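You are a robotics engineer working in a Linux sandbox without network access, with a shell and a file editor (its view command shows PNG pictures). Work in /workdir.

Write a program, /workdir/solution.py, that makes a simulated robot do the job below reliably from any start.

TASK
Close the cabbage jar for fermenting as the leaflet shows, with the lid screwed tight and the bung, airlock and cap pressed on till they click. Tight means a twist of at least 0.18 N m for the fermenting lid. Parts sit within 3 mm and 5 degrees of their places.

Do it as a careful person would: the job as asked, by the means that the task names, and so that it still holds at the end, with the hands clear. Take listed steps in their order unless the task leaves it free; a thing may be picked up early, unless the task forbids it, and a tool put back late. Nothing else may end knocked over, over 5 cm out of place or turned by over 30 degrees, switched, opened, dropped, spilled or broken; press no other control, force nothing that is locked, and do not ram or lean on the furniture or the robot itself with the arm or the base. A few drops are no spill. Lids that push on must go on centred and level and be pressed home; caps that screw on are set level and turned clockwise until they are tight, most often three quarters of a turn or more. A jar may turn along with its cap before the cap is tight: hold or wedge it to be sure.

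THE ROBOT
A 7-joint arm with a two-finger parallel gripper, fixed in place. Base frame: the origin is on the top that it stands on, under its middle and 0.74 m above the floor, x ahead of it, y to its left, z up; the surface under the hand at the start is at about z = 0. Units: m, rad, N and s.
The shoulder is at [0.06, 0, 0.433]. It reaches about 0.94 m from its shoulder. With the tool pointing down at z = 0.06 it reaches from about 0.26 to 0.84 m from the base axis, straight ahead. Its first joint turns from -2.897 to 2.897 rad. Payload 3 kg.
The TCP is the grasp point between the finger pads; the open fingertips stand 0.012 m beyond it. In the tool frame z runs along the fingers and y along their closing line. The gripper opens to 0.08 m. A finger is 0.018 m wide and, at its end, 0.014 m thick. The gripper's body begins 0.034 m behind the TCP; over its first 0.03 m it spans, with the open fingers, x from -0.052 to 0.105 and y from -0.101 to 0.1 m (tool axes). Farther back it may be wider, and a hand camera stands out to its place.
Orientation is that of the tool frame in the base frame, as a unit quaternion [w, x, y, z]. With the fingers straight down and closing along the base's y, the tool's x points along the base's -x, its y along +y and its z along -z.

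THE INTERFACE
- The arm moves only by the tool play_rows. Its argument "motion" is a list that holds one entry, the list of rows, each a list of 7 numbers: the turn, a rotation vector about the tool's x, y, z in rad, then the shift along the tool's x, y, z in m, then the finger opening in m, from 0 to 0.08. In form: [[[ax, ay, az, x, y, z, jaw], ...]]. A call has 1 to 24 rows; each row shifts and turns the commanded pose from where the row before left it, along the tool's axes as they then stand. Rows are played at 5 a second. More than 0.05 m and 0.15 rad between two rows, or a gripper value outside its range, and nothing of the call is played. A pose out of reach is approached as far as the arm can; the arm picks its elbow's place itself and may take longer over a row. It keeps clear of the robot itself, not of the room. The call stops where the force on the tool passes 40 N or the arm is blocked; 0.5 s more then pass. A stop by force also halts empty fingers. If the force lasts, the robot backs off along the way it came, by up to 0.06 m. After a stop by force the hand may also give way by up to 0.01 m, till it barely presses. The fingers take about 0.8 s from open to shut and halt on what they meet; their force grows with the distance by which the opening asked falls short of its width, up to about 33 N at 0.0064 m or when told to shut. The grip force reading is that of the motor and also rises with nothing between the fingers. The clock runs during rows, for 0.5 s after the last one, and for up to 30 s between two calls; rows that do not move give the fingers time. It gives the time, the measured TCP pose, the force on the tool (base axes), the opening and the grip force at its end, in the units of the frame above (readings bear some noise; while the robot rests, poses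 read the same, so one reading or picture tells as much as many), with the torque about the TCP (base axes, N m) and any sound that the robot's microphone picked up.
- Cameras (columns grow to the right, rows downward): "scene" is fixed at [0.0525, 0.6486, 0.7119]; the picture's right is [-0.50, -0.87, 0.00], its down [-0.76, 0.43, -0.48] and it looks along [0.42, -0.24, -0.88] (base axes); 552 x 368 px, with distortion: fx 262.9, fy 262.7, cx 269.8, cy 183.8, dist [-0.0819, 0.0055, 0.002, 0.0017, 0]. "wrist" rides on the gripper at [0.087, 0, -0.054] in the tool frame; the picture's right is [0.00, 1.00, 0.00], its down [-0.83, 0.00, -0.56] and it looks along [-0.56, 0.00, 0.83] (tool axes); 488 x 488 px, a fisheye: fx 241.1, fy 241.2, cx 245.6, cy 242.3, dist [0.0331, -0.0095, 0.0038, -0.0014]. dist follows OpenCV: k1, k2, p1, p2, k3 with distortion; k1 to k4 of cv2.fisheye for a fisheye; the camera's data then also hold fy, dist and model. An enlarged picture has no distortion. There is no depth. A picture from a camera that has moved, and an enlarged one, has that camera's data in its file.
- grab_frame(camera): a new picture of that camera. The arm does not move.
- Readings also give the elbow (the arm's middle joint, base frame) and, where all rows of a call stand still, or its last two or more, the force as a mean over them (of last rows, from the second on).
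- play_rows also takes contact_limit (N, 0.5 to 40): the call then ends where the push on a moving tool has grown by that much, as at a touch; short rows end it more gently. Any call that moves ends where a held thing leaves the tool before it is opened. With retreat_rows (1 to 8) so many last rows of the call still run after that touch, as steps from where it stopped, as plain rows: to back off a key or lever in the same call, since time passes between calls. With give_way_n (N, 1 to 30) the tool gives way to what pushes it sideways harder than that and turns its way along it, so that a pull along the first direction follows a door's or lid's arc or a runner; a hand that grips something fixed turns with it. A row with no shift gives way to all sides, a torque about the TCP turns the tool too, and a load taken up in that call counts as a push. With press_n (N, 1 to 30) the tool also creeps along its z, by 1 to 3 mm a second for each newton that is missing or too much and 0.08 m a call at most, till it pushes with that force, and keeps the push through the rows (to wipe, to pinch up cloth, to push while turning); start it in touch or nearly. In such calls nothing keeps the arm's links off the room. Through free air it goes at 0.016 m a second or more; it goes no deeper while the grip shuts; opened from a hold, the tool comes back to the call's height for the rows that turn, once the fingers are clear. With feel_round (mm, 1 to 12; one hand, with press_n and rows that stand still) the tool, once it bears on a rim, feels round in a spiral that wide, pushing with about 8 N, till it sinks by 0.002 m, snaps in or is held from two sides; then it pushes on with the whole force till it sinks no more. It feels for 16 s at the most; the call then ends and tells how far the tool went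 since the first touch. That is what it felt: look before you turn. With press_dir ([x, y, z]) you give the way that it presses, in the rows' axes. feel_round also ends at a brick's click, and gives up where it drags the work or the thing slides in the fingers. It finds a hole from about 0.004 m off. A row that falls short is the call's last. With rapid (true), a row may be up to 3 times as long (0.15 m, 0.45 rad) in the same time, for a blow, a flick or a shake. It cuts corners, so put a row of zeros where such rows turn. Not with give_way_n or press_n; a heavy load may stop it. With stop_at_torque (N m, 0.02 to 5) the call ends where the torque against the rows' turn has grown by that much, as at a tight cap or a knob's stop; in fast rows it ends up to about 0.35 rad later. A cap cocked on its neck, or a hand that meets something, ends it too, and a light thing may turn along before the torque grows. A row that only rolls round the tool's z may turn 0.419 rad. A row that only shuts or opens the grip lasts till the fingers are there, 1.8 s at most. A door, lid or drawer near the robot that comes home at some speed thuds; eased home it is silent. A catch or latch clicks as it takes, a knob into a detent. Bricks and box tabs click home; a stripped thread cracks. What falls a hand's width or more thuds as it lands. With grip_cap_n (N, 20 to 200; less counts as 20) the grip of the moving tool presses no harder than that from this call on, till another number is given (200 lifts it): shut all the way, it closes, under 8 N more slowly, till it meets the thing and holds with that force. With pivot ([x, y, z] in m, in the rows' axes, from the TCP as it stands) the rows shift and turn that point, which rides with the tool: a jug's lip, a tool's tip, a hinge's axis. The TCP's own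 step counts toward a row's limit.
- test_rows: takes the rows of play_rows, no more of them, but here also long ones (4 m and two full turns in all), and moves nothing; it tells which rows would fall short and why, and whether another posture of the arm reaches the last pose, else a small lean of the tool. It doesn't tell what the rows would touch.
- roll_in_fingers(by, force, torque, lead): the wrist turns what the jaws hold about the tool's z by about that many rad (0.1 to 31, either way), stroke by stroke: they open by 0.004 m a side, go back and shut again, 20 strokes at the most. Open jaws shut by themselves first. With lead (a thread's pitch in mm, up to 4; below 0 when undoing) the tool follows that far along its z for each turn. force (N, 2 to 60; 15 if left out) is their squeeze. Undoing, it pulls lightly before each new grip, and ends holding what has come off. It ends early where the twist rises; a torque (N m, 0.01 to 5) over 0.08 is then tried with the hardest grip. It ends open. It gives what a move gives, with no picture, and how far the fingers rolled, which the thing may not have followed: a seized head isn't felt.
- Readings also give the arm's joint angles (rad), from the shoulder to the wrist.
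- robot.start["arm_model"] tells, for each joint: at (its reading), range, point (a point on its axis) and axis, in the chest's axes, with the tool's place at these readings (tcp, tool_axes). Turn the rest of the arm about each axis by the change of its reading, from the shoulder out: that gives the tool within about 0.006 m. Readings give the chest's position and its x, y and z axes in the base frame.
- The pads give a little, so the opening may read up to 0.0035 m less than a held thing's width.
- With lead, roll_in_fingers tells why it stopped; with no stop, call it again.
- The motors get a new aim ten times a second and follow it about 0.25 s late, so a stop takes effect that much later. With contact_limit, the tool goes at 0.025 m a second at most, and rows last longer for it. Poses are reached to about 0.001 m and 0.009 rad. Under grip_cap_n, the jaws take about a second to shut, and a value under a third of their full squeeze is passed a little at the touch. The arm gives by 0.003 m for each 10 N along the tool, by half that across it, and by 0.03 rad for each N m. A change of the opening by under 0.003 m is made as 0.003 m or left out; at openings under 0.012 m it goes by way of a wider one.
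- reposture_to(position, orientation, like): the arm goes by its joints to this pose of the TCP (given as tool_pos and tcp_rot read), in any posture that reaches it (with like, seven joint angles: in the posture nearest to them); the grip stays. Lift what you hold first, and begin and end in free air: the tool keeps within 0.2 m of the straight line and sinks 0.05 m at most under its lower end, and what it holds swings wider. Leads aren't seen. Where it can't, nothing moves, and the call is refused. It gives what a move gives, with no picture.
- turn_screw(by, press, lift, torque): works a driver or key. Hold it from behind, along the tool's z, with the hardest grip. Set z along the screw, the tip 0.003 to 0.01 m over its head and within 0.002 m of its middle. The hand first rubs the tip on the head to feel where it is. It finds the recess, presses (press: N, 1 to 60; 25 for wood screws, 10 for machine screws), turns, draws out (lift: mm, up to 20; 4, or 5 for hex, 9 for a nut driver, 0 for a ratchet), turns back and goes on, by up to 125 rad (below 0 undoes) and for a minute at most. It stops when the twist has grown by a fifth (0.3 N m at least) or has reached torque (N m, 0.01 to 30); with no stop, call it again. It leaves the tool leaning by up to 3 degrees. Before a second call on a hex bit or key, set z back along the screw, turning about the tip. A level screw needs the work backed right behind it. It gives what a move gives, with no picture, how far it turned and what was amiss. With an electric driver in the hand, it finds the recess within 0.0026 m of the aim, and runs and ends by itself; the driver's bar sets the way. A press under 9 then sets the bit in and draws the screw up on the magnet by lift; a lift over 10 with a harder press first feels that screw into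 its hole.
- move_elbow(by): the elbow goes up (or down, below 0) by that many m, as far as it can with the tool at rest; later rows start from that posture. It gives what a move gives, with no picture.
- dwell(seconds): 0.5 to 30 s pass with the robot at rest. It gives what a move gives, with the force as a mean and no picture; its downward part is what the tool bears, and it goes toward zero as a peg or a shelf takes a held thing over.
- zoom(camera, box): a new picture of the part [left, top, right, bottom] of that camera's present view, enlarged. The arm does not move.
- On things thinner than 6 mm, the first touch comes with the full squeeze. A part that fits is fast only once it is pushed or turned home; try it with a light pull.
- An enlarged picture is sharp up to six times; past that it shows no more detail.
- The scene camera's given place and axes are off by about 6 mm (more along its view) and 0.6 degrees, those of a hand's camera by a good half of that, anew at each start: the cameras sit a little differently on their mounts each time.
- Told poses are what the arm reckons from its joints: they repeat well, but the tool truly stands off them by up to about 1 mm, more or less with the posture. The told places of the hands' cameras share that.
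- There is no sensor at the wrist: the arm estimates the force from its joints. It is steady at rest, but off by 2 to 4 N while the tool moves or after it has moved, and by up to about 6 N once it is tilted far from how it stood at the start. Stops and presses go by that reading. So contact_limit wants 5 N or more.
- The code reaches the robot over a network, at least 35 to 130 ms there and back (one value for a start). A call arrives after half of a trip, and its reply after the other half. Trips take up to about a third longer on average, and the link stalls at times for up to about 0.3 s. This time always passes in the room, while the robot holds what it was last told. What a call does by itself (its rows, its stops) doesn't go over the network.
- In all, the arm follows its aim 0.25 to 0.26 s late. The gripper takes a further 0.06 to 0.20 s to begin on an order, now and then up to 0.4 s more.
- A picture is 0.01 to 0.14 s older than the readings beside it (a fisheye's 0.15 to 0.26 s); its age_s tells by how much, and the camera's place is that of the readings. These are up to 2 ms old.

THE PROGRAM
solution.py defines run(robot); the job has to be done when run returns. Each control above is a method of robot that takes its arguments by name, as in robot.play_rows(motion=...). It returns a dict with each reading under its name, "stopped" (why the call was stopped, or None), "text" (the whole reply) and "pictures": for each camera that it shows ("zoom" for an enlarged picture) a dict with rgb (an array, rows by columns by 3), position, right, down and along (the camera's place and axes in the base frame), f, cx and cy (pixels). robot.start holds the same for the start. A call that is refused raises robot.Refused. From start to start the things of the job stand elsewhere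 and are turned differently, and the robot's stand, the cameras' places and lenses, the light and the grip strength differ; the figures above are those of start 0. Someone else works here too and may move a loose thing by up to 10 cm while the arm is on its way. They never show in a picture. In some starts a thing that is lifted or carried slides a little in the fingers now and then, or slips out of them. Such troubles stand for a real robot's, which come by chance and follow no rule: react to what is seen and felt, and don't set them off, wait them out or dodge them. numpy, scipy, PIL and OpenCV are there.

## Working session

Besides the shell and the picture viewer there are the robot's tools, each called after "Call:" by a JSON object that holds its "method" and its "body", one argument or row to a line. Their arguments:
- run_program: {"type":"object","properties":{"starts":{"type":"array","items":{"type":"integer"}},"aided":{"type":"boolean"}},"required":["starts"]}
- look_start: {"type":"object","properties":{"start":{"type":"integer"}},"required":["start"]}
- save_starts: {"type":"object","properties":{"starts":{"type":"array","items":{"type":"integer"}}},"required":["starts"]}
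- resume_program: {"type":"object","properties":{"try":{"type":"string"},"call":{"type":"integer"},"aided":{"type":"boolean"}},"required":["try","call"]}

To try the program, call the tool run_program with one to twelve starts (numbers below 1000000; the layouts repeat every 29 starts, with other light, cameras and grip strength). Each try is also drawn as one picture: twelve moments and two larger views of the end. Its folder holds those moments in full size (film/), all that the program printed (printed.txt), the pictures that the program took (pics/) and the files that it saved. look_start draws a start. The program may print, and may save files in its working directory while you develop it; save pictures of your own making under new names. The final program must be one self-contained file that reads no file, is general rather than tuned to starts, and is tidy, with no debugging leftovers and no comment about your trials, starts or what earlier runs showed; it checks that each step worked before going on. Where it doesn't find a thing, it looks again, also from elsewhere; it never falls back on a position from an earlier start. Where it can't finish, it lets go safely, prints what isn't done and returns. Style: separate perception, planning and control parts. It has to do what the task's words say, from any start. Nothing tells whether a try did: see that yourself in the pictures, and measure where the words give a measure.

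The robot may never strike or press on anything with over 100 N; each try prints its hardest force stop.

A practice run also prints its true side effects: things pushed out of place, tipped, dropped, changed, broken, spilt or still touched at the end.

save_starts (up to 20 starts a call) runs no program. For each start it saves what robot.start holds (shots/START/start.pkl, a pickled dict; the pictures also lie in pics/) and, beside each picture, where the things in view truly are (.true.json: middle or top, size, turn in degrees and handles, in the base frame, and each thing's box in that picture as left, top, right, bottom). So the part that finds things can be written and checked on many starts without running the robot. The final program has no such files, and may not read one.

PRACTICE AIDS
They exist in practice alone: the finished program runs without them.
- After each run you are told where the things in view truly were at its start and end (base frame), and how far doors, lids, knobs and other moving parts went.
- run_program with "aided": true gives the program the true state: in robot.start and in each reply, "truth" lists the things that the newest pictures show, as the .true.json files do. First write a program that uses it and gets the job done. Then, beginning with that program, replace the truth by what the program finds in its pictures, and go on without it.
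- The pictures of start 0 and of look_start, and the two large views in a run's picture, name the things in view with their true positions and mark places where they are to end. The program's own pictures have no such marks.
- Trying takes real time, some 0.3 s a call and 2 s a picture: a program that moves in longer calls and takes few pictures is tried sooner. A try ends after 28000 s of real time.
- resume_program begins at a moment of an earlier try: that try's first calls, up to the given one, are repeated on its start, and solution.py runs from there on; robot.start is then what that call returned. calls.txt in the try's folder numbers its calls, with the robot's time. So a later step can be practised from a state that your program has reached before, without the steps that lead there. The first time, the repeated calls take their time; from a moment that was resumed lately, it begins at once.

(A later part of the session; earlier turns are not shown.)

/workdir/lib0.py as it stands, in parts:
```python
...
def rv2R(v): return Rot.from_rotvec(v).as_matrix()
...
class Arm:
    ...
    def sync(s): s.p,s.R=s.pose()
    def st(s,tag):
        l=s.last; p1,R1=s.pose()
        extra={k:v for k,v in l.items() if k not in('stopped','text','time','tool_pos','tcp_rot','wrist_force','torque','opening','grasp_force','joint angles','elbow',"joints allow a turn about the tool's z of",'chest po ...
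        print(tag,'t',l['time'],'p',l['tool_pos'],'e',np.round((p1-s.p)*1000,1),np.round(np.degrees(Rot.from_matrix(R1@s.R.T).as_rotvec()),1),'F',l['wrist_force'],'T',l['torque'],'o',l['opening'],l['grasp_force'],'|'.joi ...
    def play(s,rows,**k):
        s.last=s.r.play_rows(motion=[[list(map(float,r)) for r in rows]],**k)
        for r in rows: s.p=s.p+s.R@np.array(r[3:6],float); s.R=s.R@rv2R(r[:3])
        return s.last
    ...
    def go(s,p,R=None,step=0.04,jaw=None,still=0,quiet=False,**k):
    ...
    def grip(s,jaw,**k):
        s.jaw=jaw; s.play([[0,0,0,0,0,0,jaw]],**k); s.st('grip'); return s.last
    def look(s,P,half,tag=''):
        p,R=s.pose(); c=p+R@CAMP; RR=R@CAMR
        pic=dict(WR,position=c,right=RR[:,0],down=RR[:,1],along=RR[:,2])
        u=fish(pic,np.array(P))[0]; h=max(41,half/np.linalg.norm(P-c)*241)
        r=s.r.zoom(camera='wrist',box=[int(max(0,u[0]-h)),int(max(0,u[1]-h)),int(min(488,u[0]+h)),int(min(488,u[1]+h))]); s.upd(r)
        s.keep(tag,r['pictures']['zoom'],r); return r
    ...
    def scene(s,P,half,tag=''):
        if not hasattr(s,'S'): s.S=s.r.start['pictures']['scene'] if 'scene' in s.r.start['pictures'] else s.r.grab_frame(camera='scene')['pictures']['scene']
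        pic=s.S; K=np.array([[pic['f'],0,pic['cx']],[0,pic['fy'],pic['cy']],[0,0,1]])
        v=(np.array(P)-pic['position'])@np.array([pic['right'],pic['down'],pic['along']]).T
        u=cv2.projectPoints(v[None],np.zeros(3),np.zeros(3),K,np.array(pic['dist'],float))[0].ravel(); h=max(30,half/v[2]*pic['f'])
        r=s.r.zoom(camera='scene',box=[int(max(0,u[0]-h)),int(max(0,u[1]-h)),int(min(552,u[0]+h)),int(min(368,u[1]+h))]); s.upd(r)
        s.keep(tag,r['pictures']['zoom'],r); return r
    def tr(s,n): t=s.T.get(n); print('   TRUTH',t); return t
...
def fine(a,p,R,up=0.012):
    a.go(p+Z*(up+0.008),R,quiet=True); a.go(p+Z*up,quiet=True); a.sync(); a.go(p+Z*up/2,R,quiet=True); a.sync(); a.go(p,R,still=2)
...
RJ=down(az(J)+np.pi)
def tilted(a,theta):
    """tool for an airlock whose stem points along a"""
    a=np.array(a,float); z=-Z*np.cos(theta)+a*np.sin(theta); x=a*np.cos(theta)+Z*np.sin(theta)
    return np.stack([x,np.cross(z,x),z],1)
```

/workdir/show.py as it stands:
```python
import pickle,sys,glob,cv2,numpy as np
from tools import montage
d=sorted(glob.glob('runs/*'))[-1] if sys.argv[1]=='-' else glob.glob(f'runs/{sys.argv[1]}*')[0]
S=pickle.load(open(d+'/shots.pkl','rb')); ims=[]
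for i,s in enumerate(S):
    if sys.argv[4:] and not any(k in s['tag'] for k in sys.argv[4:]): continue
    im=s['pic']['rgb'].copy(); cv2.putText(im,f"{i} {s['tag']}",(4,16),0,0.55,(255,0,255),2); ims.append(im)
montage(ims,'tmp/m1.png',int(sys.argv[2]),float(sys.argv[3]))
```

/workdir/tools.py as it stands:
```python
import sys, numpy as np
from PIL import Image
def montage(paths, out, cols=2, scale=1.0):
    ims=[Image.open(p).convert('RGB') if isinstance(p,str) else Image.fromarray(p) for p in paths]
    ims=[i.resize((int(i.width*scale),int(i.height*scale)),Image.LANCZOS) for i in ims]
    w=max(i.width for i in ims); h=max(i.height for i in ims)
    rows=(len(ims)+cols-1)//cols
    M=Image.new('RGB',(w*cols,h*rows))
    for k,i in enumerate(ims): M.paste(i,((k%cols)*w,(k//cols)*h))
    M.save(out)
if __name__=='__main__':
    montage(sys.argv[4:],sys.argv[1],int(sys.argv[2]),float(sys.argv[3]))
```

Call:
{"method": "resume_program", "body": {
  "try": "013_start13",
  "call": 158,
  "aided": true
}}

```text
start 13: the program ran to its end; ended at 237 s after 24 calls; force stops 0; side effects: kr bung is still touched; picture: runs/014_start13/film.png
truly, at the start (base frame, m): follower disc middle [0.487, -0.353, 0.025], turned -88.0 degrees; stoneware weight middle [0.778, -0.138, 0.02], turned -135.0 degrees; rim seal middle [0.526, -0.121, 0.006], turned 115.0 degrees; airlock bell middle [0.191, -0.236, 0.016], turned 126.0 degrees; fermenting lid middle [0.65, -0.352, 0.021], turned 87.0 degrees; rubber bung middle [0.126, -0.364, 0.011], turned -21.0 degrees; airlock middle [0.181, -0.357, 0.017], turned -150.0 degrees; airlock cap middle [-0.069, -0.36, 0.008], turned 46.0 degrees
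truly, at the end (base frame, m): follower disc middle [0.36, -0.255, 0.119], turned -92.0 degrees; airlock bell middle [0.191, -0.236, 0.016], turned 126.0 degrees; fermenting lid middle [0.36, -0.255, 0.151], turned -119.0 degrees; rubber bung middle [0.36, -0.255, 0.186], turned 92.0 degrees; airlock middle [0.181, -0.357, 0.017], turned -150.0 degrees; airlock cap middle [-0.069, -0.36, 0.008], turned 46.0 degrees; cabbage jar middle [0.36, -0.255, 0.079], turned 175.0 degrees; leaflet middle [0.346, -0.537, 0.133], turned 175.0 degrees; drying block middle [0.03, -0.24, 0.011], turned -180.0 degrees
596, -0.2551, 0.2349] e [-0.7 -0.3 -0.1] [0.2 0.2 0.1] F [-0.4, 0.9, -2.2] T [-0.03, -0.18, -0.11] o 0.0399 0.2  
go t 225.9 p [0.3605, -0.2556, 0.2003] e [ 0.2 -0.8  0.3] [-0.2 -0.3 -0.3] F [1.3, -0.6, -3.2] T [-0.11, 0.11, -0.12] o 0.0399 0.0 mean force: [1.09, 0.11, -2.65] 
go t 227.1 p [0.3607, -0.2555, 0.1872] e [ 0.4 -0.7  0.2] [-0.2 -0.3 -0.3] F [1.4, 1.1, -0.7] T [-0.2, -0.04, 0.02] o 0.0399 0.0 mean force: [1.12, 0.78, -0.82] 
grip t 228.0 p [0.3607, -0.2555, 0.1872] e [ 0.4 -0.7  0.2] [-0.2 -0.3 -0.3] F [1.6, 1.3, -0.6] T [-0.19, -0.01, 0.03] o 0.0239 34.8 mean force: [1.55, 1.2, -0.7] 
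go t 229.4 p [0.3607, -0.2556, 0.188] e [ 0.4 -0.8  0. ] [-0.2 -0.3 -0.3] F [0.5, 1.0, -1.2] T [-0.12, -0.05, -0.04] o 0.0239 34.4 mean force: [0.62, 0.96, -1.26] 
   TRUTH {'name': 'rubber bung', 'centre': [0.36, -0.255, 0.174], 'size': [0.025, 0.025, 0.021], 'yaw': 92.0, 'tilt': 0, 'foot_top_z': [0.164, 0.185]}
go t 230.9 p [0.3609, -0.2554, 0.1892] e [ 0.6 -0.6  0.2] [-0.2 -0.3 -0.3] F [-0.1, 0.5, -1.7] T [-0.07, -0.1, -0.02] o 0.0239 34.1 mean force: [-0.06, 0.5, -1.73] 
   TRUTH {'name': 'rubber bung', 'centre': [0.36, -0.255, 0.175], 'size': [0.025, 0.025, 0.021], 'yaw': 92.0, 'tilt': 0, 'foot_top_z': [0.165, 0.186]}
go t 232.3 p [0.3605, -0.2553, 0.191] e [ 0.2 -0.5  0. ] [-0.2 -0.3 -0.3] F [0.4, -0.3, -3.6] T [-0.11, -0.02, -0.12] o 0.0239 34.6 mean force: [0.43, -0.25, -3.57] 
   TRUTH {'name': 'rubber bung', 'centre': [0.36, -0.255, 0.177], 'size': [0.025, 0.025, 0.021], 'yaw': 92.0, 'tilt': 0, 'foot_top_z': [0.167, 0.188]}
go t 233.8 p [0.3606, -0.2555, 0.1929] e [ 0.3 -0.7 -0.1] [-0.2 -0.3 -0.3] F [0.6, 0.2, -1.9] T [-0.16, -0.04, -0.08] o 0.0239 34.2 mean force: [0.83, 0.28, -1.95] 
   TRUTH {'name': 'rubber bung', 'centre': [0.36, -0.255, 0.179], 'size': [0.025, 0.025, 0.021], 'yaw': 92.0, 'tilt': 0, 'foot_top_z': [0.169, 0.19]}
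go t 235.3 p [0.3607, -0.2555, 0.1961] e [ 0.4 -0.7  0.1] [-0.2 -0.3 -0.3] F [-0.2, 1.1, -2.1] T [-0.34, -0.06, -0.16] o 0.0239 34.3 mean force: [-0.21, 1.09, -1.97] 
   TRUTH {'name': 'rubber bung', 'centre': [0.36, -0.255, 0.182], 'size': [0.025, 0.025, 0.021], 'yaw': 92.0, 'tilt': 0, 'foot_top_z': [0.172, 0.193]}
go t 236.8 p [0.3605, -0.2557, 0.2004] e [ 0.2 -0.9  0.4] [-0.2 -0.3 -0.3] F [1.2, 1.5, -3.9] T [-0.29, 0.07, -0.12] o 0.0239 34.8 mean force: [1.01, 1.64, -3.69] 
   TRUTH {'name': 'rubber bung', 'centre': [0.36, -0.255, 0.186], 'size': [0.025, 0.025, 0.021], 'yaw': 92.0, 'tilt': 0, 'foot_top_z': [0.176, 0.197]}
```

```bash
cd /workdir; head -3 runs/014_start13/printed.txt | cut -c1-300; python3 show.py - 2 1.4 side scene 0.188 0.200
```

```text
grip t 217.5 p [0.3606, -0.2546, 0.2433] e [0. 0. 0.] [0. 0. 0.] F [0.7, 0.0, -2.0] T [-0.15, -0.02, -0.15] o 0.0399 0.0 mean force: [0.75, -0.02, -1.98] 
go t 220.5 p [0.3594, -0.254, 0.2351] e [-0.9  0.8  0.1] [-0.  -0.2  0. ] F [1.1, 1.3, -1.0] T [0.02, 0.05, 0.13] o 0.0399 0.1 mean force: [1.13, 1.23, -0.89] 
go t 222.4 p [0.3596, -0.2551, 0.2349] e [-0.7 -0.3 -0.1] [0.2 0.2 0.1] F [-0.4, 0.9, -2.2] T [-0.03, -0.18, -0.11] o 0.0399 0.2  
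```

View /workdir/tmp/m1.png

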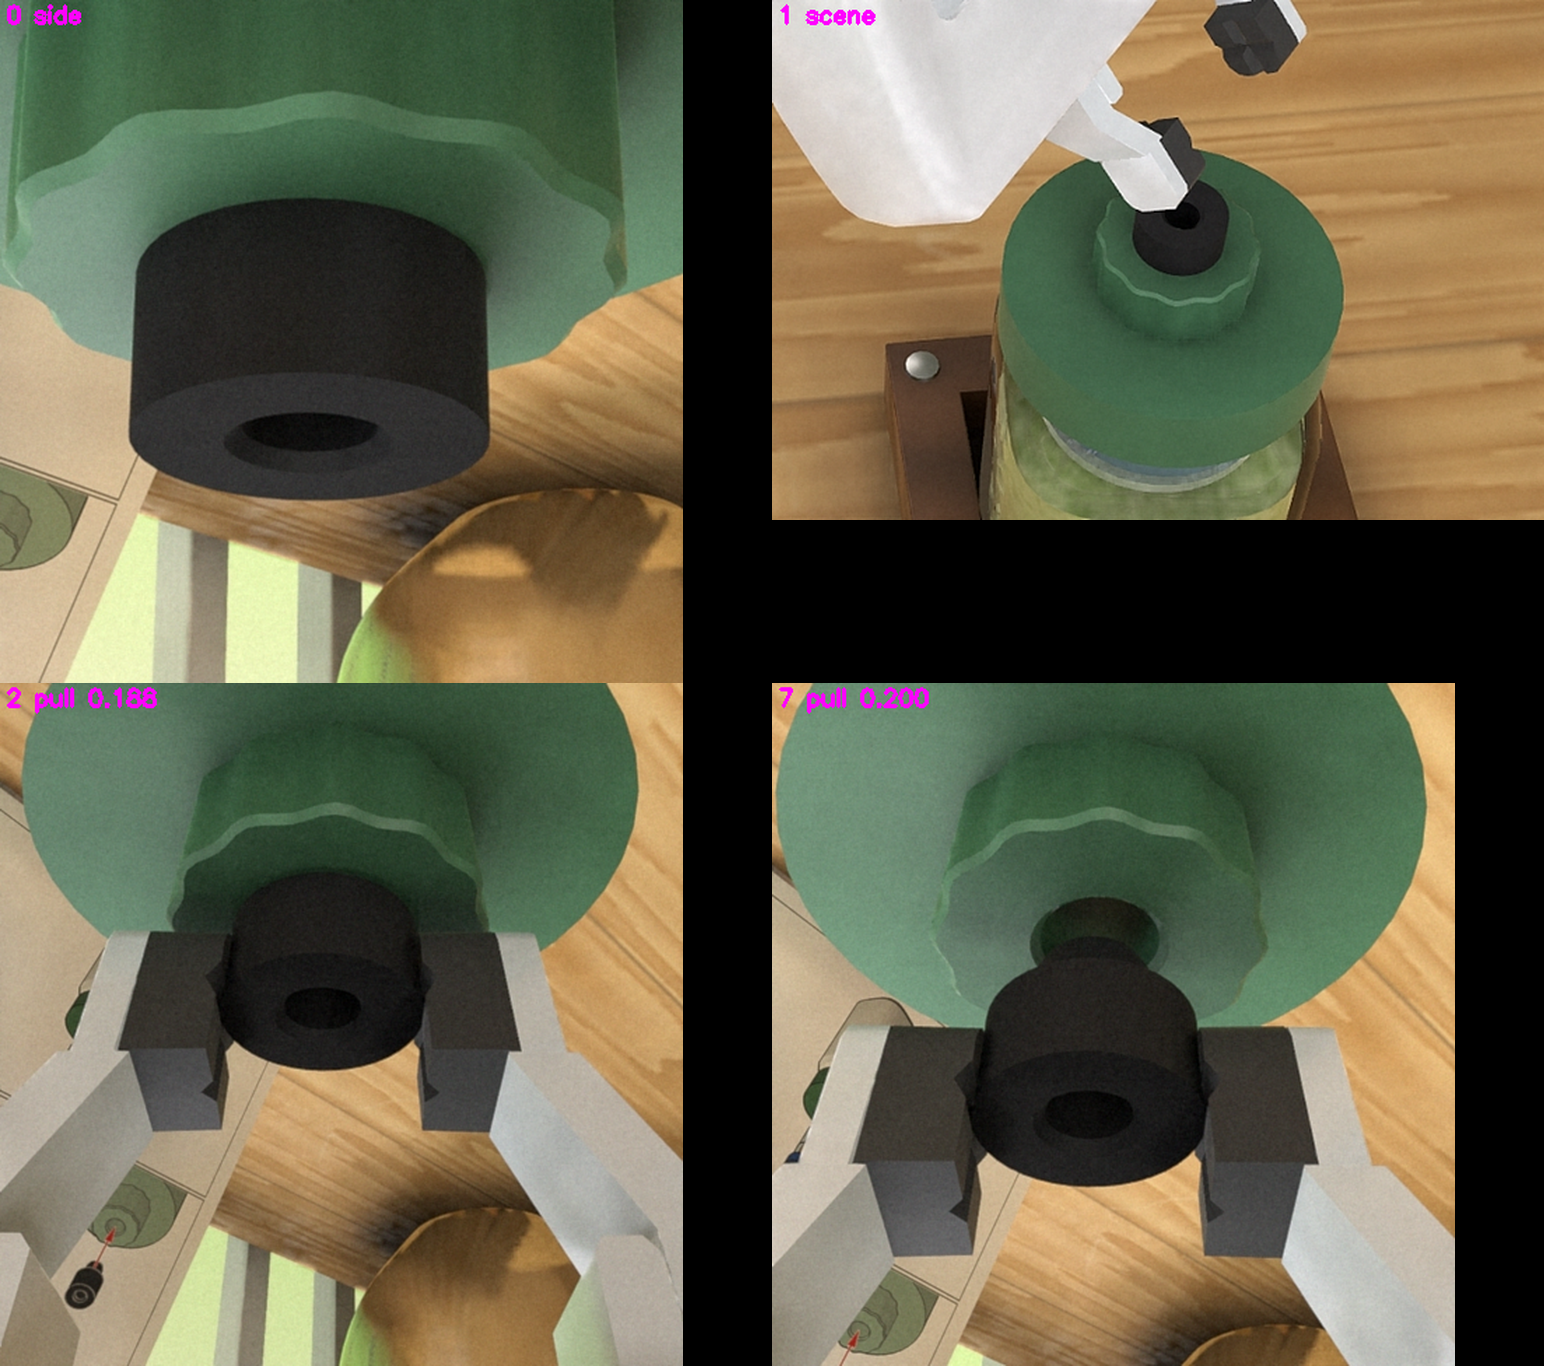

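```bash
cd /workdir; for r in 008 009 010; do echo == $r; tail -n +1 runs/${r}_start13/solution.py | sed -n '/^def run/,$p'; done; cut -c1-250 runs/010_start13/printed.txt | tail -22; grep TRUTH runs/008_start13/printed.txt | cut -c1-200
```

```text
== 008
def run(robot):
    a=Arm(robot)
    pick(a,'follower disc',0.040,0.04)
    a.go(J+Z*0.32,RJ,quiet=True); fine(a,J+Z*0.205,RJ); a.look(J+Z*0.16,0.06,'disc hover')
    a.go(J+Z*0.12,RJ,contact_limit=6); a.grip(0.022); a.go(J+Z*0.21,still=2); a.look(J+Z*0.13,0.06,'disc in'); a.tr('follower disc')
    pick(a,'stoneware weight',0.038,0.06)
    a.go(J+Z*0.32,RJ,quiet=True); fine(a,J+Z*0.205,RJ); a.look(J+Z*0.16,0.06,'weight hover')
    a.go(J+Z*0.12,RJ,contact_limit=6); a.scene(J+Z*0.15,0.06,'weight down'); a.grip(0.033); a.go(J+Z*0.21,still=2); a.look(J+Z*0.13,0.06,'weight in'); a.tr('stoneware weight')
    pick(a,'rim seal',0.016,0.03,off=0.0385)
    g=J+RJ[:,1]*0.0385
    a.go(g+Z*0.32,RJ,quiet=True); fine(a,g+Z*0.175,RJ); a.look(J+Z*0.16,0.07,'ring hover'); a.tr('rim seal')
    a.go(g+Z*0.14,RJ,contact_limit=6); a.scene(J+Z*0.15,0.06,'ring down'); a.tr('rim seal'); a.grip(0.018); a.go(g+Z*0.21,quiet=True); a.go(J+Z*0.21,still=2); a.look(J+Z*0.14,0.06,'ring on'); a.tr('rim seal')
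    pick(a,'fermenting lid',0.040,0.07)
    a.go(J+Z*0.32,RJ,quiet=True); fine(a,J+Z*0.215,RJ); a.look(J+Z*0.17,0.07,'lid hover'); a.tr('fermenting lid')
    a.go(J+Z*0.16,RJ,contact_limit=6); a.scene(J+Z*0.15,0.06,'lid down'); a.tr('fermenting lid')
    print(a.last['text'])
== 009
def run(robot):
    a=Arm(robot); a.jaw=0
    for k in range(3):
        for i in range(5):
            a.play([[0,0,0.1,0,0,0,0]]*5,press_n=6,stop_at_torque=0.4); a.st('turn'); a.sync(); print('  q7',a.last['joint angles'][6])
            if a.last['stopped']: print(a.last['text'].split('\n')[-1]); break
        if a.last['stopped']: break
        a.grip(0.06); a.play([[0,0,-0.4,0,0,0,0.06]]*6); a.st('back'); a.sync(); a.grip(0)
    a.scene(J+Z*0.15,0.06,'lid down'); a.tr('fermenting lid'); a.tr('cabbage jar')
    a.play([[0,0,0,0,0,0,0]]*3); a.st('still')
    for i in range(3):
        a.play([[0,0,0.03,0,0,0,0]]*6,stop_at_torque=0.4); a.st('more'); a.sync(); print('  q7',a.last['joint angles'][6])
    a.grip(0.06); a.go(a.p+Z*0.06,still=2); a.look(J+Z*0.16,0.07,'lid on'); a.tr('fermenting lid'); a.tr('cabbage jar')
== 010
def run(robot):
    a=Arm(robot); a.jaw=0.06
    a.play([[0,0,-0.4,0,0,0,0.06]]*6); a.sync()
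    a.go(np.array([0.3603,-0.2548,0.168]),contact_limit=8); a.grip(0)
    for k in range(3):
        for i in range(5):
            a.play([[0,0,0.07,0,0,0,0]]*8,stop_at_torque=0.4); a.st('turn'); a.sync()
            if a.last['stopped']: print(a.last['text'].split('\n')[-1]); break
        if a.last['stopped']: break
        a.grip(0.06); a.play([[0,0,-0.4,0,0,0,0.06]]*7); a.st('back'); a.sync(); a.grip(0)
    a.scene(J+Z*0.15,0.06,'lid down'); a.tr('fermenting lid'); a.tr('cabbage jar')
    a.play([[0,0,0,0,0,0,0]]*3); a.st('still')
    for i in range(2):
        a.play([[0,0,0.02,0,0,0,0]]*8,stop_at_torque=0.3); a.st('more'); a.sync()
    a.grip(0.06); a.go(a.p+Z*0.06,still=2); a.look(J+Z*0.16,0.07,'lid on'); a.tr('fermenting lid'); a.tr('cabbage jar')
go t 156.5 p [0.3605, -0.2552, 0.1677] e [ 0.2 -0.4 -0.3] [ 0.  -0.1 -0.3] F [0.2, 1.3, -1.3] T [-0.1, -0.09, -0.12] o 0.0604 0.1  
grip t 158.2 p [0.3601, -0.2551, 0.1677] e [-0.2 -0.3 -0.3] [ 0.1 -0.2 -0.4] F [-0.2, 1.6, -2.0] T [-0.12, -0.14, -0.06] o 0.0448 43.1  {'mean force': [-0.25, 1.59, -1.92]}
turn t 160.3 p [0.3606, -0.2544, 0.167] e [ 0.3  0.4 -1. ] [ 0.1 -0.2 -0.3] F [3.0, -1.1, -3.1] T [-0.26, -0.1, -0.07] o 0.0448 43.5  
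turn t 162.5 p [0.3604, -0.2543, 0.1666] e [-0.2  0.1 -0.4] [ 0.1  0.1 -0.2] F [0.9, 3.8, -2.1] T [-0.08, -0.04, -0.01] o 0.0448 42.9  
turn t 164.7 p [0.3605, -0.2543, 0.1665] e [ 0.1  0.  -0.1] [ 0.1 -0.1  0.5] F [0.6, 2.8, -0.1] T [-0.03, 0.1, -0.03] o 0.0448 42.5  
turn t 165.8 p [0.36, -0.2542, 0.1663] e [-0.5  0.1 -0.2] [-0.3 -0.1 26.9] F [-0.5, 3.2, -1.3] T [-0.28, 0.24, -0.35] o 0.0448 43.1 stopped in row 3: the torque grew by the amount asked; the c 
stopped in row 3: the torque grew by the amount asked; the commanded pose is now the measured one
   TRUTH {'name': 'fermenting lid', 'centre': [0.36, -0.255, 0.151], 'size': [0.095, 0.095, 0.042], 'yaw': -118.0, 'tilt': 0, 'foot_top_z': [0.13, 0.172]}
   TRUTH {'name': 'cabbage jar', 'centre': [0.36, -0.255, 0.079], 'size': [0.094, 0.094, 0.138], 'yaw': 176.0, 'tilt': 0, 'foot_top_z': [0.01, 0.148]}
still t 167.2 p [0.36, -0.2542, 0.1663] e [0. 0. 0.] [-0.  -0.   0.1] F [-0.3, 3.0, -1.3] T [-0.27, 0.19, -0.23] o 0.0448 43.0  {'mean force': [-0.42, 3.02, -1.29]}
more t 168.3 p [0.3601, -0.254, 0.1663] e [0.1 0.2 0. ] [-0.1 -0.1  8.1] F [0.4, 0.8, -1.7] T [-0.08, -0.24, 0.13] o 0.0448 43.3 stopped in row 3: the torque grew by the amount asked; the c 
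more t 169.2 p [0.3601, -0.254, 0.1663] e [0. 0. 0.] [-0.  -0.   9.2] F [1.5, 0.1, -1.6] T [-0.3, 0.02, -0.05] o 0.0448 43.4 stopped in row 2: the torque grew by the amount asked; the c 
grip t 170.4 p [0.3601, -0.254, 0.1663] e [0. 0. 0.] [0. 0. 0.] F [1.6, 0.1, -1.5] T [-0.14, 0.14, 0.02] o 0.0597 0.0  {'mean force': [1.57, 0.22, -1.51]}
go t 171.8 p [0.3607, -0.254, 0.2265] e [0.6 0.  0.2] [0. 0. 0.] F [1.2, -1.1, -2.1] T [-0.02, 0.01, -0.18] o 0.0597 0.0  {'mean force': [0.57, -0.92, -1.32]}
   TRUTH {'name': 'fermenting lid', 'centre': [0.36, -0.255, 0.151], 'size': [0.095, 0.095, 0.042], 'yaw': -119.0, 'tilt': 0, 'foot_top_z': [0.13, 0.172]}
   TRUTH {'name': 'cabbage jar', 'centre': [0.36, -0.255, 0.079], 'size': [0.094, 0.094, 0.138], 'yaw': 175.0, 'tilt': 0, 'foot_top_z': [0.01, 0.148]}
   TRUTH {'name': 'follower disc', 'centre': [0.359, -0.255, 0.12], 'size': [0.068, 0.068, 0.049], 'yaw': -87.0, 'tilt': 0, 'foot_top_z': [0.095, 0.144]}
   TRUTH {'name': 'stoneware weight', 'centre': [0.361, -0.254, 0.119], 'size': [0.064, 0.064, 0.04], 'yaw': -163.0, 'tilt': 0, 'foot_top_z': [0.099, 0.139]}
   TRUTH {'name': 'rim seal', 'centre': [0.361, -0.255, 0.166], 'size': [0.086, 0.086, 0.011], 'yaw': 88.0, 'tilt': 0, 'foot_top_z': [0.16, 0.172]}
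   TRUTH {'name': 'rim seal', 'centre': [0.361, -0.255, 0.152], 'size': [0.086, 0.086, 0.011], 'yaw': 88.0, 'tilt': 1, 'foot_top_z': [0.146, 0.158]}
   TRUTH {'name': 'rim seal', 'centre': [0.361, -0.255, 0.146], 'size': [0.086, 0.086, 0.011], 'yaw': 88.0, 'tilt': 0, 'foot_top_z': [0.14, 0.151]}
   TRUTH {'name': 'fermenting lid', 'centre': [0.36, -0.256, 0.196], 'size': [0.095, 0.095, 0.042], 'yaw': 74.0, 'tilt': 0, 'foot_top_z': [0.175, 0.217]}
   TRUTH {'name': 'fermenting lid', 'centre': [0.36, -0.255, 0.158], 'size': [0.095, 0.095, 0.042], 'yaw': 74.0, 'tilt': 0, 'foot_top_z': [0.137, 0.179]}
```

```bash
cd /workdir; cat > body.py <<'E'
def run(robot):
    a=Arm(robot); a.jaw=0.0; n='rubber bung'; J2=np.array([0.3603,-0.2548,0])
    a.grip(0)
    for f in (5,10,15,20,25):
        a.play([[0,0,0,0,0,0,0]]*6,press_n=f); a.st('press %d'%f); a.sync()
    a.look(J+Z*0.18,0.04,'pressed'); a.tr(n)
    a.play([[0,0,0,0,0,0.002,0]]*8); a.st('push'); a.sync()
    a.look(J+Z*0.18,0.04,'pushed'); a.tr(n)
    for k in range(5):
        a.play([[0,0,0,0,0,-0.0015,0]]+[[0]*7]*3); a.st('pull')
    a.look(J+Z*0.18,0.04,'pulled'); a.tr(n)
E
cat lib0.py body.py > solution.py
```

```text
(no output)
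```

Call:
{"method": "resume_program", "body": {
  "try": "013_start13",
  "call": 143,
  "aided": true
}}

```text
start 13: the program ran to its end; ended at 216 s after 15 calls; force stops 1, the hardest at 58 N; side effects: kr bung is still touched; picture: runs/015_start13/film.png
truly, at the start (base frame, m): follower disc middle [0.487, -0.353, 0.025], turned -88.0 degrees; stoneware weight middle [0.778, -0.138, 0.02], turned -135.0 degrees; rim seal middle [0.526, -0.121, 0.006], turned 115.0 degrees; airlock bell middle [0.191, -0.236, 0.016], turned 126.0 degrees; fermenting lid middle [0.65, -0.352, 0.021], turned 87.0 degrees; rubber bung middle [0.126, -0.364, 0.011], turned -21.0 degrees; airlock middle [0.181, -0.357, 0.017], turned -150.0 degrees; airlock cap middle [-0.069, -0.36, 0.008], turned 46.0 degrees
truly, at the end (base frame, m): follower disc middle [0.36, -0.255, 0.119], turned -92.0 degrees; airlock bell middle [0.191, -0.236, 0.016], turned 126.0 degrees; fermenting lid middle [0.36, -0.255, 0.151], turned -119.0 degrees; rubber bung middle [0.36, -0.256, 0.181], turned 92.0 degrees; airlock middle [0.181, -0.357, 0.017], turned -150.0 degrees; airlock cap middle [-0.069, -0.36, 0.008], turned 46.0 degrees; cabbage jar middle [0.36, -0.255, 0.079], turned 175.0 degrees; leaflet middle [0.346, -0.537, 0.133], turned 175.0 degrees; drying block middle [0.03, -0.24, 0.011], turned -180.0 degrees
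. 0.] F [-0.2, 1.1, 9.0] T [-0.07, 0.11, -0.2] o 0.0239 40.4 mean force: [-0.45, 1.93, 9.87] 
press 15 t 203.4 p [0.3602, -0.2551, 0.1861] e [ 0.2 -0.2  0. ] [0. 0. 0.] F [-2.6, 1.5, 15.2] T [0.15, -0.04, -0.25] o 0.0239 40.2 mean force: [-1.99, 2.65, 14.41] 
press 20 t 205.2 p [0.3602, -0.2552, 0.1861] e [ 0.  -0.1  0. ] [ 0.1 -0.3  0.1] F [-0.7, 2.9, 19.8] T [0.21, 0.02, -0.32] o 0.0239 40.5 mean force: [-1.38, 2.92, 20.11] 
press 25 t 207.0 p [0.3602, -0.2552, 0.186] e [ 0.   0.  -0.1] [0. 0. 0.] F [-1.7, 4.8, 26.0] T [0.02, 0.19, -0.27] o 0.0239 40.8 mean force: [-1.54, 4.58, 24.96] 
   TRUTH {'name': 'rubber bung', 'centre': [0.36, -0.256, 0.173], 'size': [0.025, 0.025, 0.021], 'yaw': 92.0, 'tilt': 0, 'foot_top_z': [0.163, 0.184]}
push t 208.4 p [0.3606, -0.2556, 0.1842] e [ 0.4 -0.4 14.2] [0.  0.1 0. ] F [-0.6, 1.2, -1.5] T [-0.11, -0.02, -0.2] o 0.0239 41.0 stops so far: 1, the hardest at 58 N|stopped in row 4: the force on the tool passed its limit at 58 N (the readings are from after the stop); the commanded pose is now the measured one ['stops so far', 'stopped in row 4']
   TRUTH {'name': 'rubber bung', 'centre': [0.36, -0.256, 0.173], 'size': [0.025, 0.025, 0.021], 'yaw': 92.0, 'tilt': 0, 'foot_top_z': [0.163, 0.184]}
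pull t 209.9 p [0.3605, -0.2556, 0.1848] e [-0.1  0.  -0.9] [-0.  -0.1 -0. ] F [-0.8, 1.0, -1.6] T [-0.16, 0.02, -0.21] o 0.0239 41.1 mean force: [-0.72, 1.09, -1.54]|stops so far: 1, the hardest at 58 N ['stops so far']
pull t 211.3 p [0.3608, -0.2554, 0.1871] e [ 0.2  0.2 -0.1] [-0.  -0.1 -0. ] F [0.5, 0.4, -1.7] T [-0.07, 0.1, -0.28] o 0.0239 41.1 mean force: [0.62, 0.51, -1.62]|stops so far: 1, the hardest at 58 N ['stops so far']
pull t 212.7 p [0.3606, -0.2554, 0.1878] e [ 0.   0.2 -0.9] [-0.  -0.1 -0. ] F [0.0, -0.4, -1.3] T [-0.01, 0.04, -0.25] o 0.0239 40.5 mean force: [-0.01, -0.45, -1.35]|stops so far: 1, the hardest at 58 N ['stops so far']
pull t 214.0 p [0.3606, -0.2554, 0.1896] e [ 0.   0.2 -0.6] [-0.  -0.1 -0. ] F [0.1, 0.4, -2.0] T [-0.19, 0.13, -0.26] o 0.0239 40.7 mean force: [0.05, 0.46, -1.93]|stops so far: 1, the hardest at 58 N ['stops so far']
pull t 215.4 p [0.3605, -0.2557, 0.1915] e [-0.1 -0.1 -0.2] [-0.  -0.1 -0. ] F [0.6, -0.9, -1.1] T [-0.08, 0.15, -0.24] o 0.0239 40.7 mean force: [0.49, -0.82, -1.2]|stops so far: 1, the hardest at 58 N ['stops so far']
   TRUTH {'name': 'rubber bung', 'centre': [0.36, -0.256, 0.181], 'size': [0.025, 0.025, 0.021], 'yaw': 92.0, 'tilt': 0, 'foot_top_z': [0.17, 0.191]}
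```

```bash
cd /workdir; cut -c1-400 runs/015_start13/printed.txt | head -10
```

```text
grip t 198.1 p [0.3599, -0.2545, 0.1885] e [-0.1  0.2 -0.1] [ 0.1  0.3 -0. ] F [0.6, 0.8, -1.0] T [-0.08, -0.1, -0.04] o 0.0239 40.7 mean force: [1.77, 0.88, -0.79] 
press 5 t 199.9 p [0.3598, -0.2548, 0.1861] e [-0.2 -0.1 -2.5] [ 0.1  0.3 -0.1] F [0.5, 0.9, 5.7] T [-0.09, 0.18, -0.16] o 0.0239 40.9 mean force: [0.43, 1.16, 4.47] 
press 10 t 201.7 p [0.36, -0.2549, 0.1861] e [ 0.2 -0.1  0. ] [0. 0. 0.] F [-0.2, 1.1, 9.0] T [-0.07, 0.11, -0.2] o 0.0239 40.4 mean force: [-0.45, 1.93, 9.87] 
press 15 t 203.4 p [0.3602, -0.2551, 0.1861] e [ 0.2 -0.2  0. ] [0. 0. 0.] F [-2.6, 1.5, 15.2] T [0.15, -0.04, -0.25] o 0.0239 40.2 mean force: [-1.99, 2.65, 14.41] 
press 20 t 205.2 p [0.3602, -0.2552, 0.1861] e [ 0.  -0.1  0. ] [ 0.1 -0.3  0.1] F [-0.7, 2.9, 19.8] T [0.21, 0.02, -0.32] o 0.0239 40.5 mean force: [-1.38, 2.92, 20.11] 
press 25 t 207.0 p [0.3602, -0.2552, 0.186] e [ 0.   0.  -0.1] [0. 0. 0.] F [-1.7, 4.8, 26.0] T [0.02, 0.19, -0.27] o 0.0239 40.8 mean force: [-1.54, 4.58, 24.96] 
   TRUTH {'name': 'rubber bung', 'centre': [0.36, -0.256, 0.173], 'size': [0.025, 0.025, 0.021], 'yaw': 92.0, 'tilt': 0, 'foot_top_z': [0.163, 0.184]}
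push t 208.4 p [0.3606, -0.2556, 0.1842] e [ 0.4 -0.4 14.2] [0.  0.1 0. ] F [-0.6, 1.2, -1.5] T [-0.11, -0.02, -0.2] o 0.0239 41.0 stops so far: 1, the hardest at 58 N|stopped in row 4: the force on the tool passed its limit at 58 N (the readings are from after the stop); the commanded pose is now the measured one ['stops so far', 'stopped in row 4']
   TRUTH {'name': 'rubber bung', 'centre': [0.36, -0.256, 0.173], 'size': [0.025, 0.025, 0.021], 'yaw': 92.0, 'tilt': 0, 'foot_top_z': [0.163, 0.184]}
pull t 209.9 p [0.3605, -0.2556, 0.1848] e [-0.1  0.  -0.9] [-0.  -0.1 -0. ] F [-0.8, 1.0, -1.6] T [-0.16, 0.02, -0.21] o 0.0239 41.1 mean force: [-0.72, 1.09, -1.54]|stops so far: 1, the hardest at 58 N ['stops so far']
```

```bash
cd /workdir; ls runs/002_start0/pics runs/003_start0/pics runs/004_start0/pics runs/005_start0/pics | tr '\n' ' ' | sed 's/[0-9]*_[a-z]*\.json //g'; ls tmp; for r in 002 004; do sed -n '/^def run/,$p' runs/${r}_start0/solution.py; done
```

```text
runs/002_start0/pics: 000_scene.png 000_wrist.png 001_zoom.png 002_zoom.png 003_zoom.png 004_zoom.png 005_zoom.png 006_zoom.png 007_zoom.png 008_zoom.png 009_zoom.png  runs/003_start0/pics: 000_scene.png 000_wrist.png 006_zoom.png 010_zoom.png 015_zoom.png 020_zoom.png 025_zoom.png 030_zoom.png 034_zoom.png 039_zoom.png 044_zoom.png 045_wrist.png  runs/004_start0/pics: 000_scene.png 000_wrist.png 002_zoom.png 003_zoom.png 004_zoom.png 005_zoom.png 007_zoom.png 008_zoom.png 009_zoom.png 010_zoom.png 012_zoom.png 013_zoom.png 014_zoom.png 015_zoom.png 018_zoom.png 019_zoom.png  runs/005_start0/pics: 000_scene.png 000_wrist.png 038_wrist.png 039_scene.png 040_zoom.png 041_zoom.png m1.png
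m2.png
meas13.pkl
def run(robot):
    s=robot.start
    print({k:(v if k!='pictures' else list(v)) for k,v in s.items()})
    for i,b in enumerate([[120,50,300,200],[120,80,210,170],[200,50,300,130],[160,120,300,200],[250,130,360,250],[250,260,370,340],[160,250,260,368]]):
        r=robot.zoom(camera='scene',box=b)
        print(r['text'])
        print({k:(v if k!='rgb' else v.shape) for k,v in r['pictures']['zoom'].items()})
    for i,b in enumerate([[180,190,435,365],[150,20,300,180]]):
        r=robot.zoom(camera='wrist',box=b)
        print(r['text'])
        print({k:(v if k!='rgb' else v.shape) for k,v in r['pictures']['zoom'].items()})
def run(robot):
    a=Arm(robot); T={t['name']:t for t in robot.start['truth']}
    W=robot.start['pictures']['wrist']
    def look(P,half):
        p,R=a.pose(); c=p+R@CAMP; RR=R@CAMR
        pic=dict(W,position=c,right=RR[:,0],down=RR[:,1],along=RR[:,2])
        u=fish(pic,P)[0]; h=max(41,half/np.linalg.norm(P-c)*241)
        r=robot.zoom(camera='wrist',box=[int(u[0]-h),int(u[1]-h),int(u[0]+h),int(u[1]+h)]); print(r['text'])
    # leaflet
    for y in (0.40,0.52,0.64):
        a.go([0.45,y,0.33],down(np.pi))
        for dy in (-0.04,0.04):
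            for (x,z) in ((0.615,0.195),(0.565,0.125)):
                look(np.array([x,y+dy-0.01,z]),0.05)
    a.go([0.42,0.60,0.25],down(np.pi))
    look(np.array([0.515,0.60,0.045]),0.05)
    look(np.array([0.525,0.40,0.045]),0.06)
```

```bash
cd /workdir; python3 - <<'E'
import numpy as np,glob
from PIL import Image
from tools import montage
fs=sorted(glob.glob('runs/004_start0/pics/*zoom.png'))
montage([np.array(Image.open(f).convert('RGB').rotate(180)) for f in fs],'tmp/m1.png',4,1.0)
E
```

```text
(no output)
```

View /workdir/tmp/m1.png

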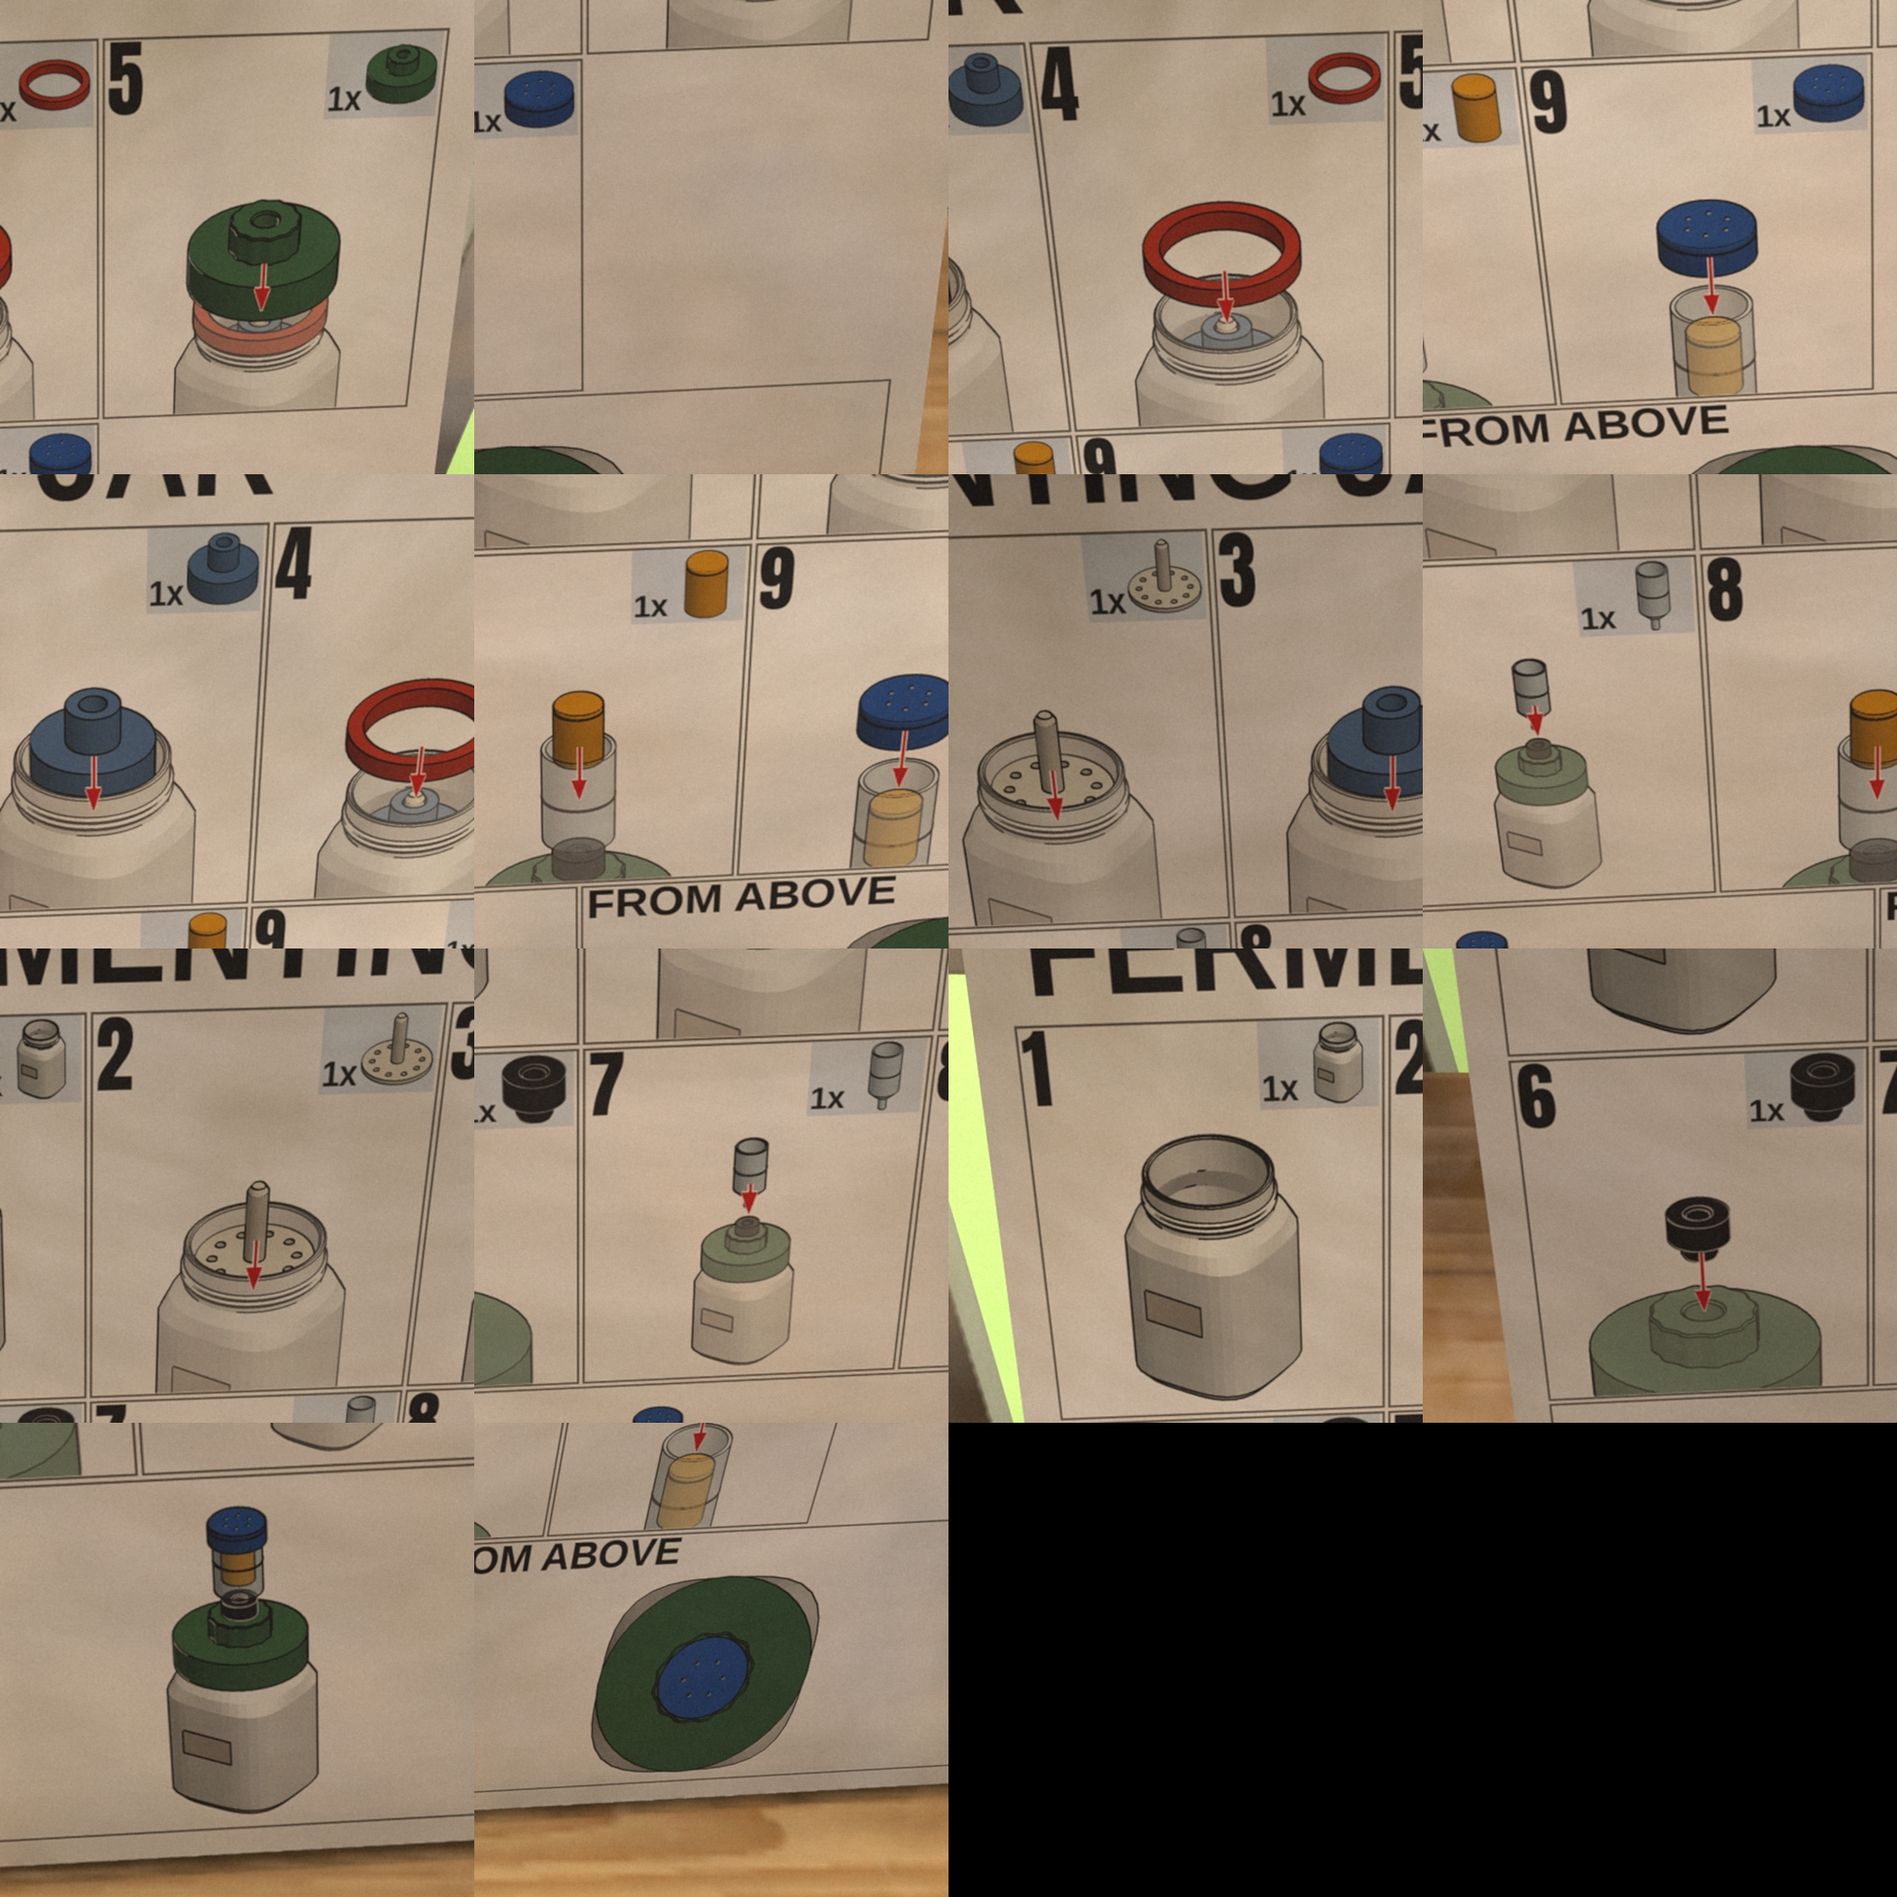

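```bash
cd /workdir; cat > body.py <<'E'
def run(robot):
    a=Arm(robot); a.jaw=0.055; n='airlock'; J2=np.array([0.3603,-0.2548,0])
    ax=np.array([-1.,0,0]); R=tilted(ax,np.pi/4); g=np.array([0.4625,-0.003,0.0185])
    a.go(g+Z*0.12,R); fine(a,g+Z*0.035,R); a.look(g+ax*0.02,0.05,'pre'); a.go(g,R,contact_limit=8); a.grip(0.028); a.look(g+ax*0.02,0.05,'held'); a.tr(n)
    a.go(g+Z*0.3,quiet=True)
    R=RJ@rv2R([0,-np.pi/4,0]); u=RJ[:,0]; t=J2+u*0.0015+Z*0.059
    a.go(t+Z*0.26,R); fine(a,t+Z*0.192,R); a.look(J+Z*0.205,0.05,'hover'); a.scene(J+Z*0.21,0.06,'hover'); a.tr(n)
    print(a.last['joint angles'])
    d=list(R.T@(-Z))
    for f in (4,8,12,16,20,25):
        a.play([[0,0,0,0,0,0,a.jaw]]*8,press_n=f,press_dir=d); a.st('press %d'%f); a.sync()
        if f in (4,25): a.look(J+Z*0.205,0.05,'press %d'%f); a.tr(n); a.tr('rubber bung')
E
cat lib0.py body.py > solution.py
```

```text
(no output)
```

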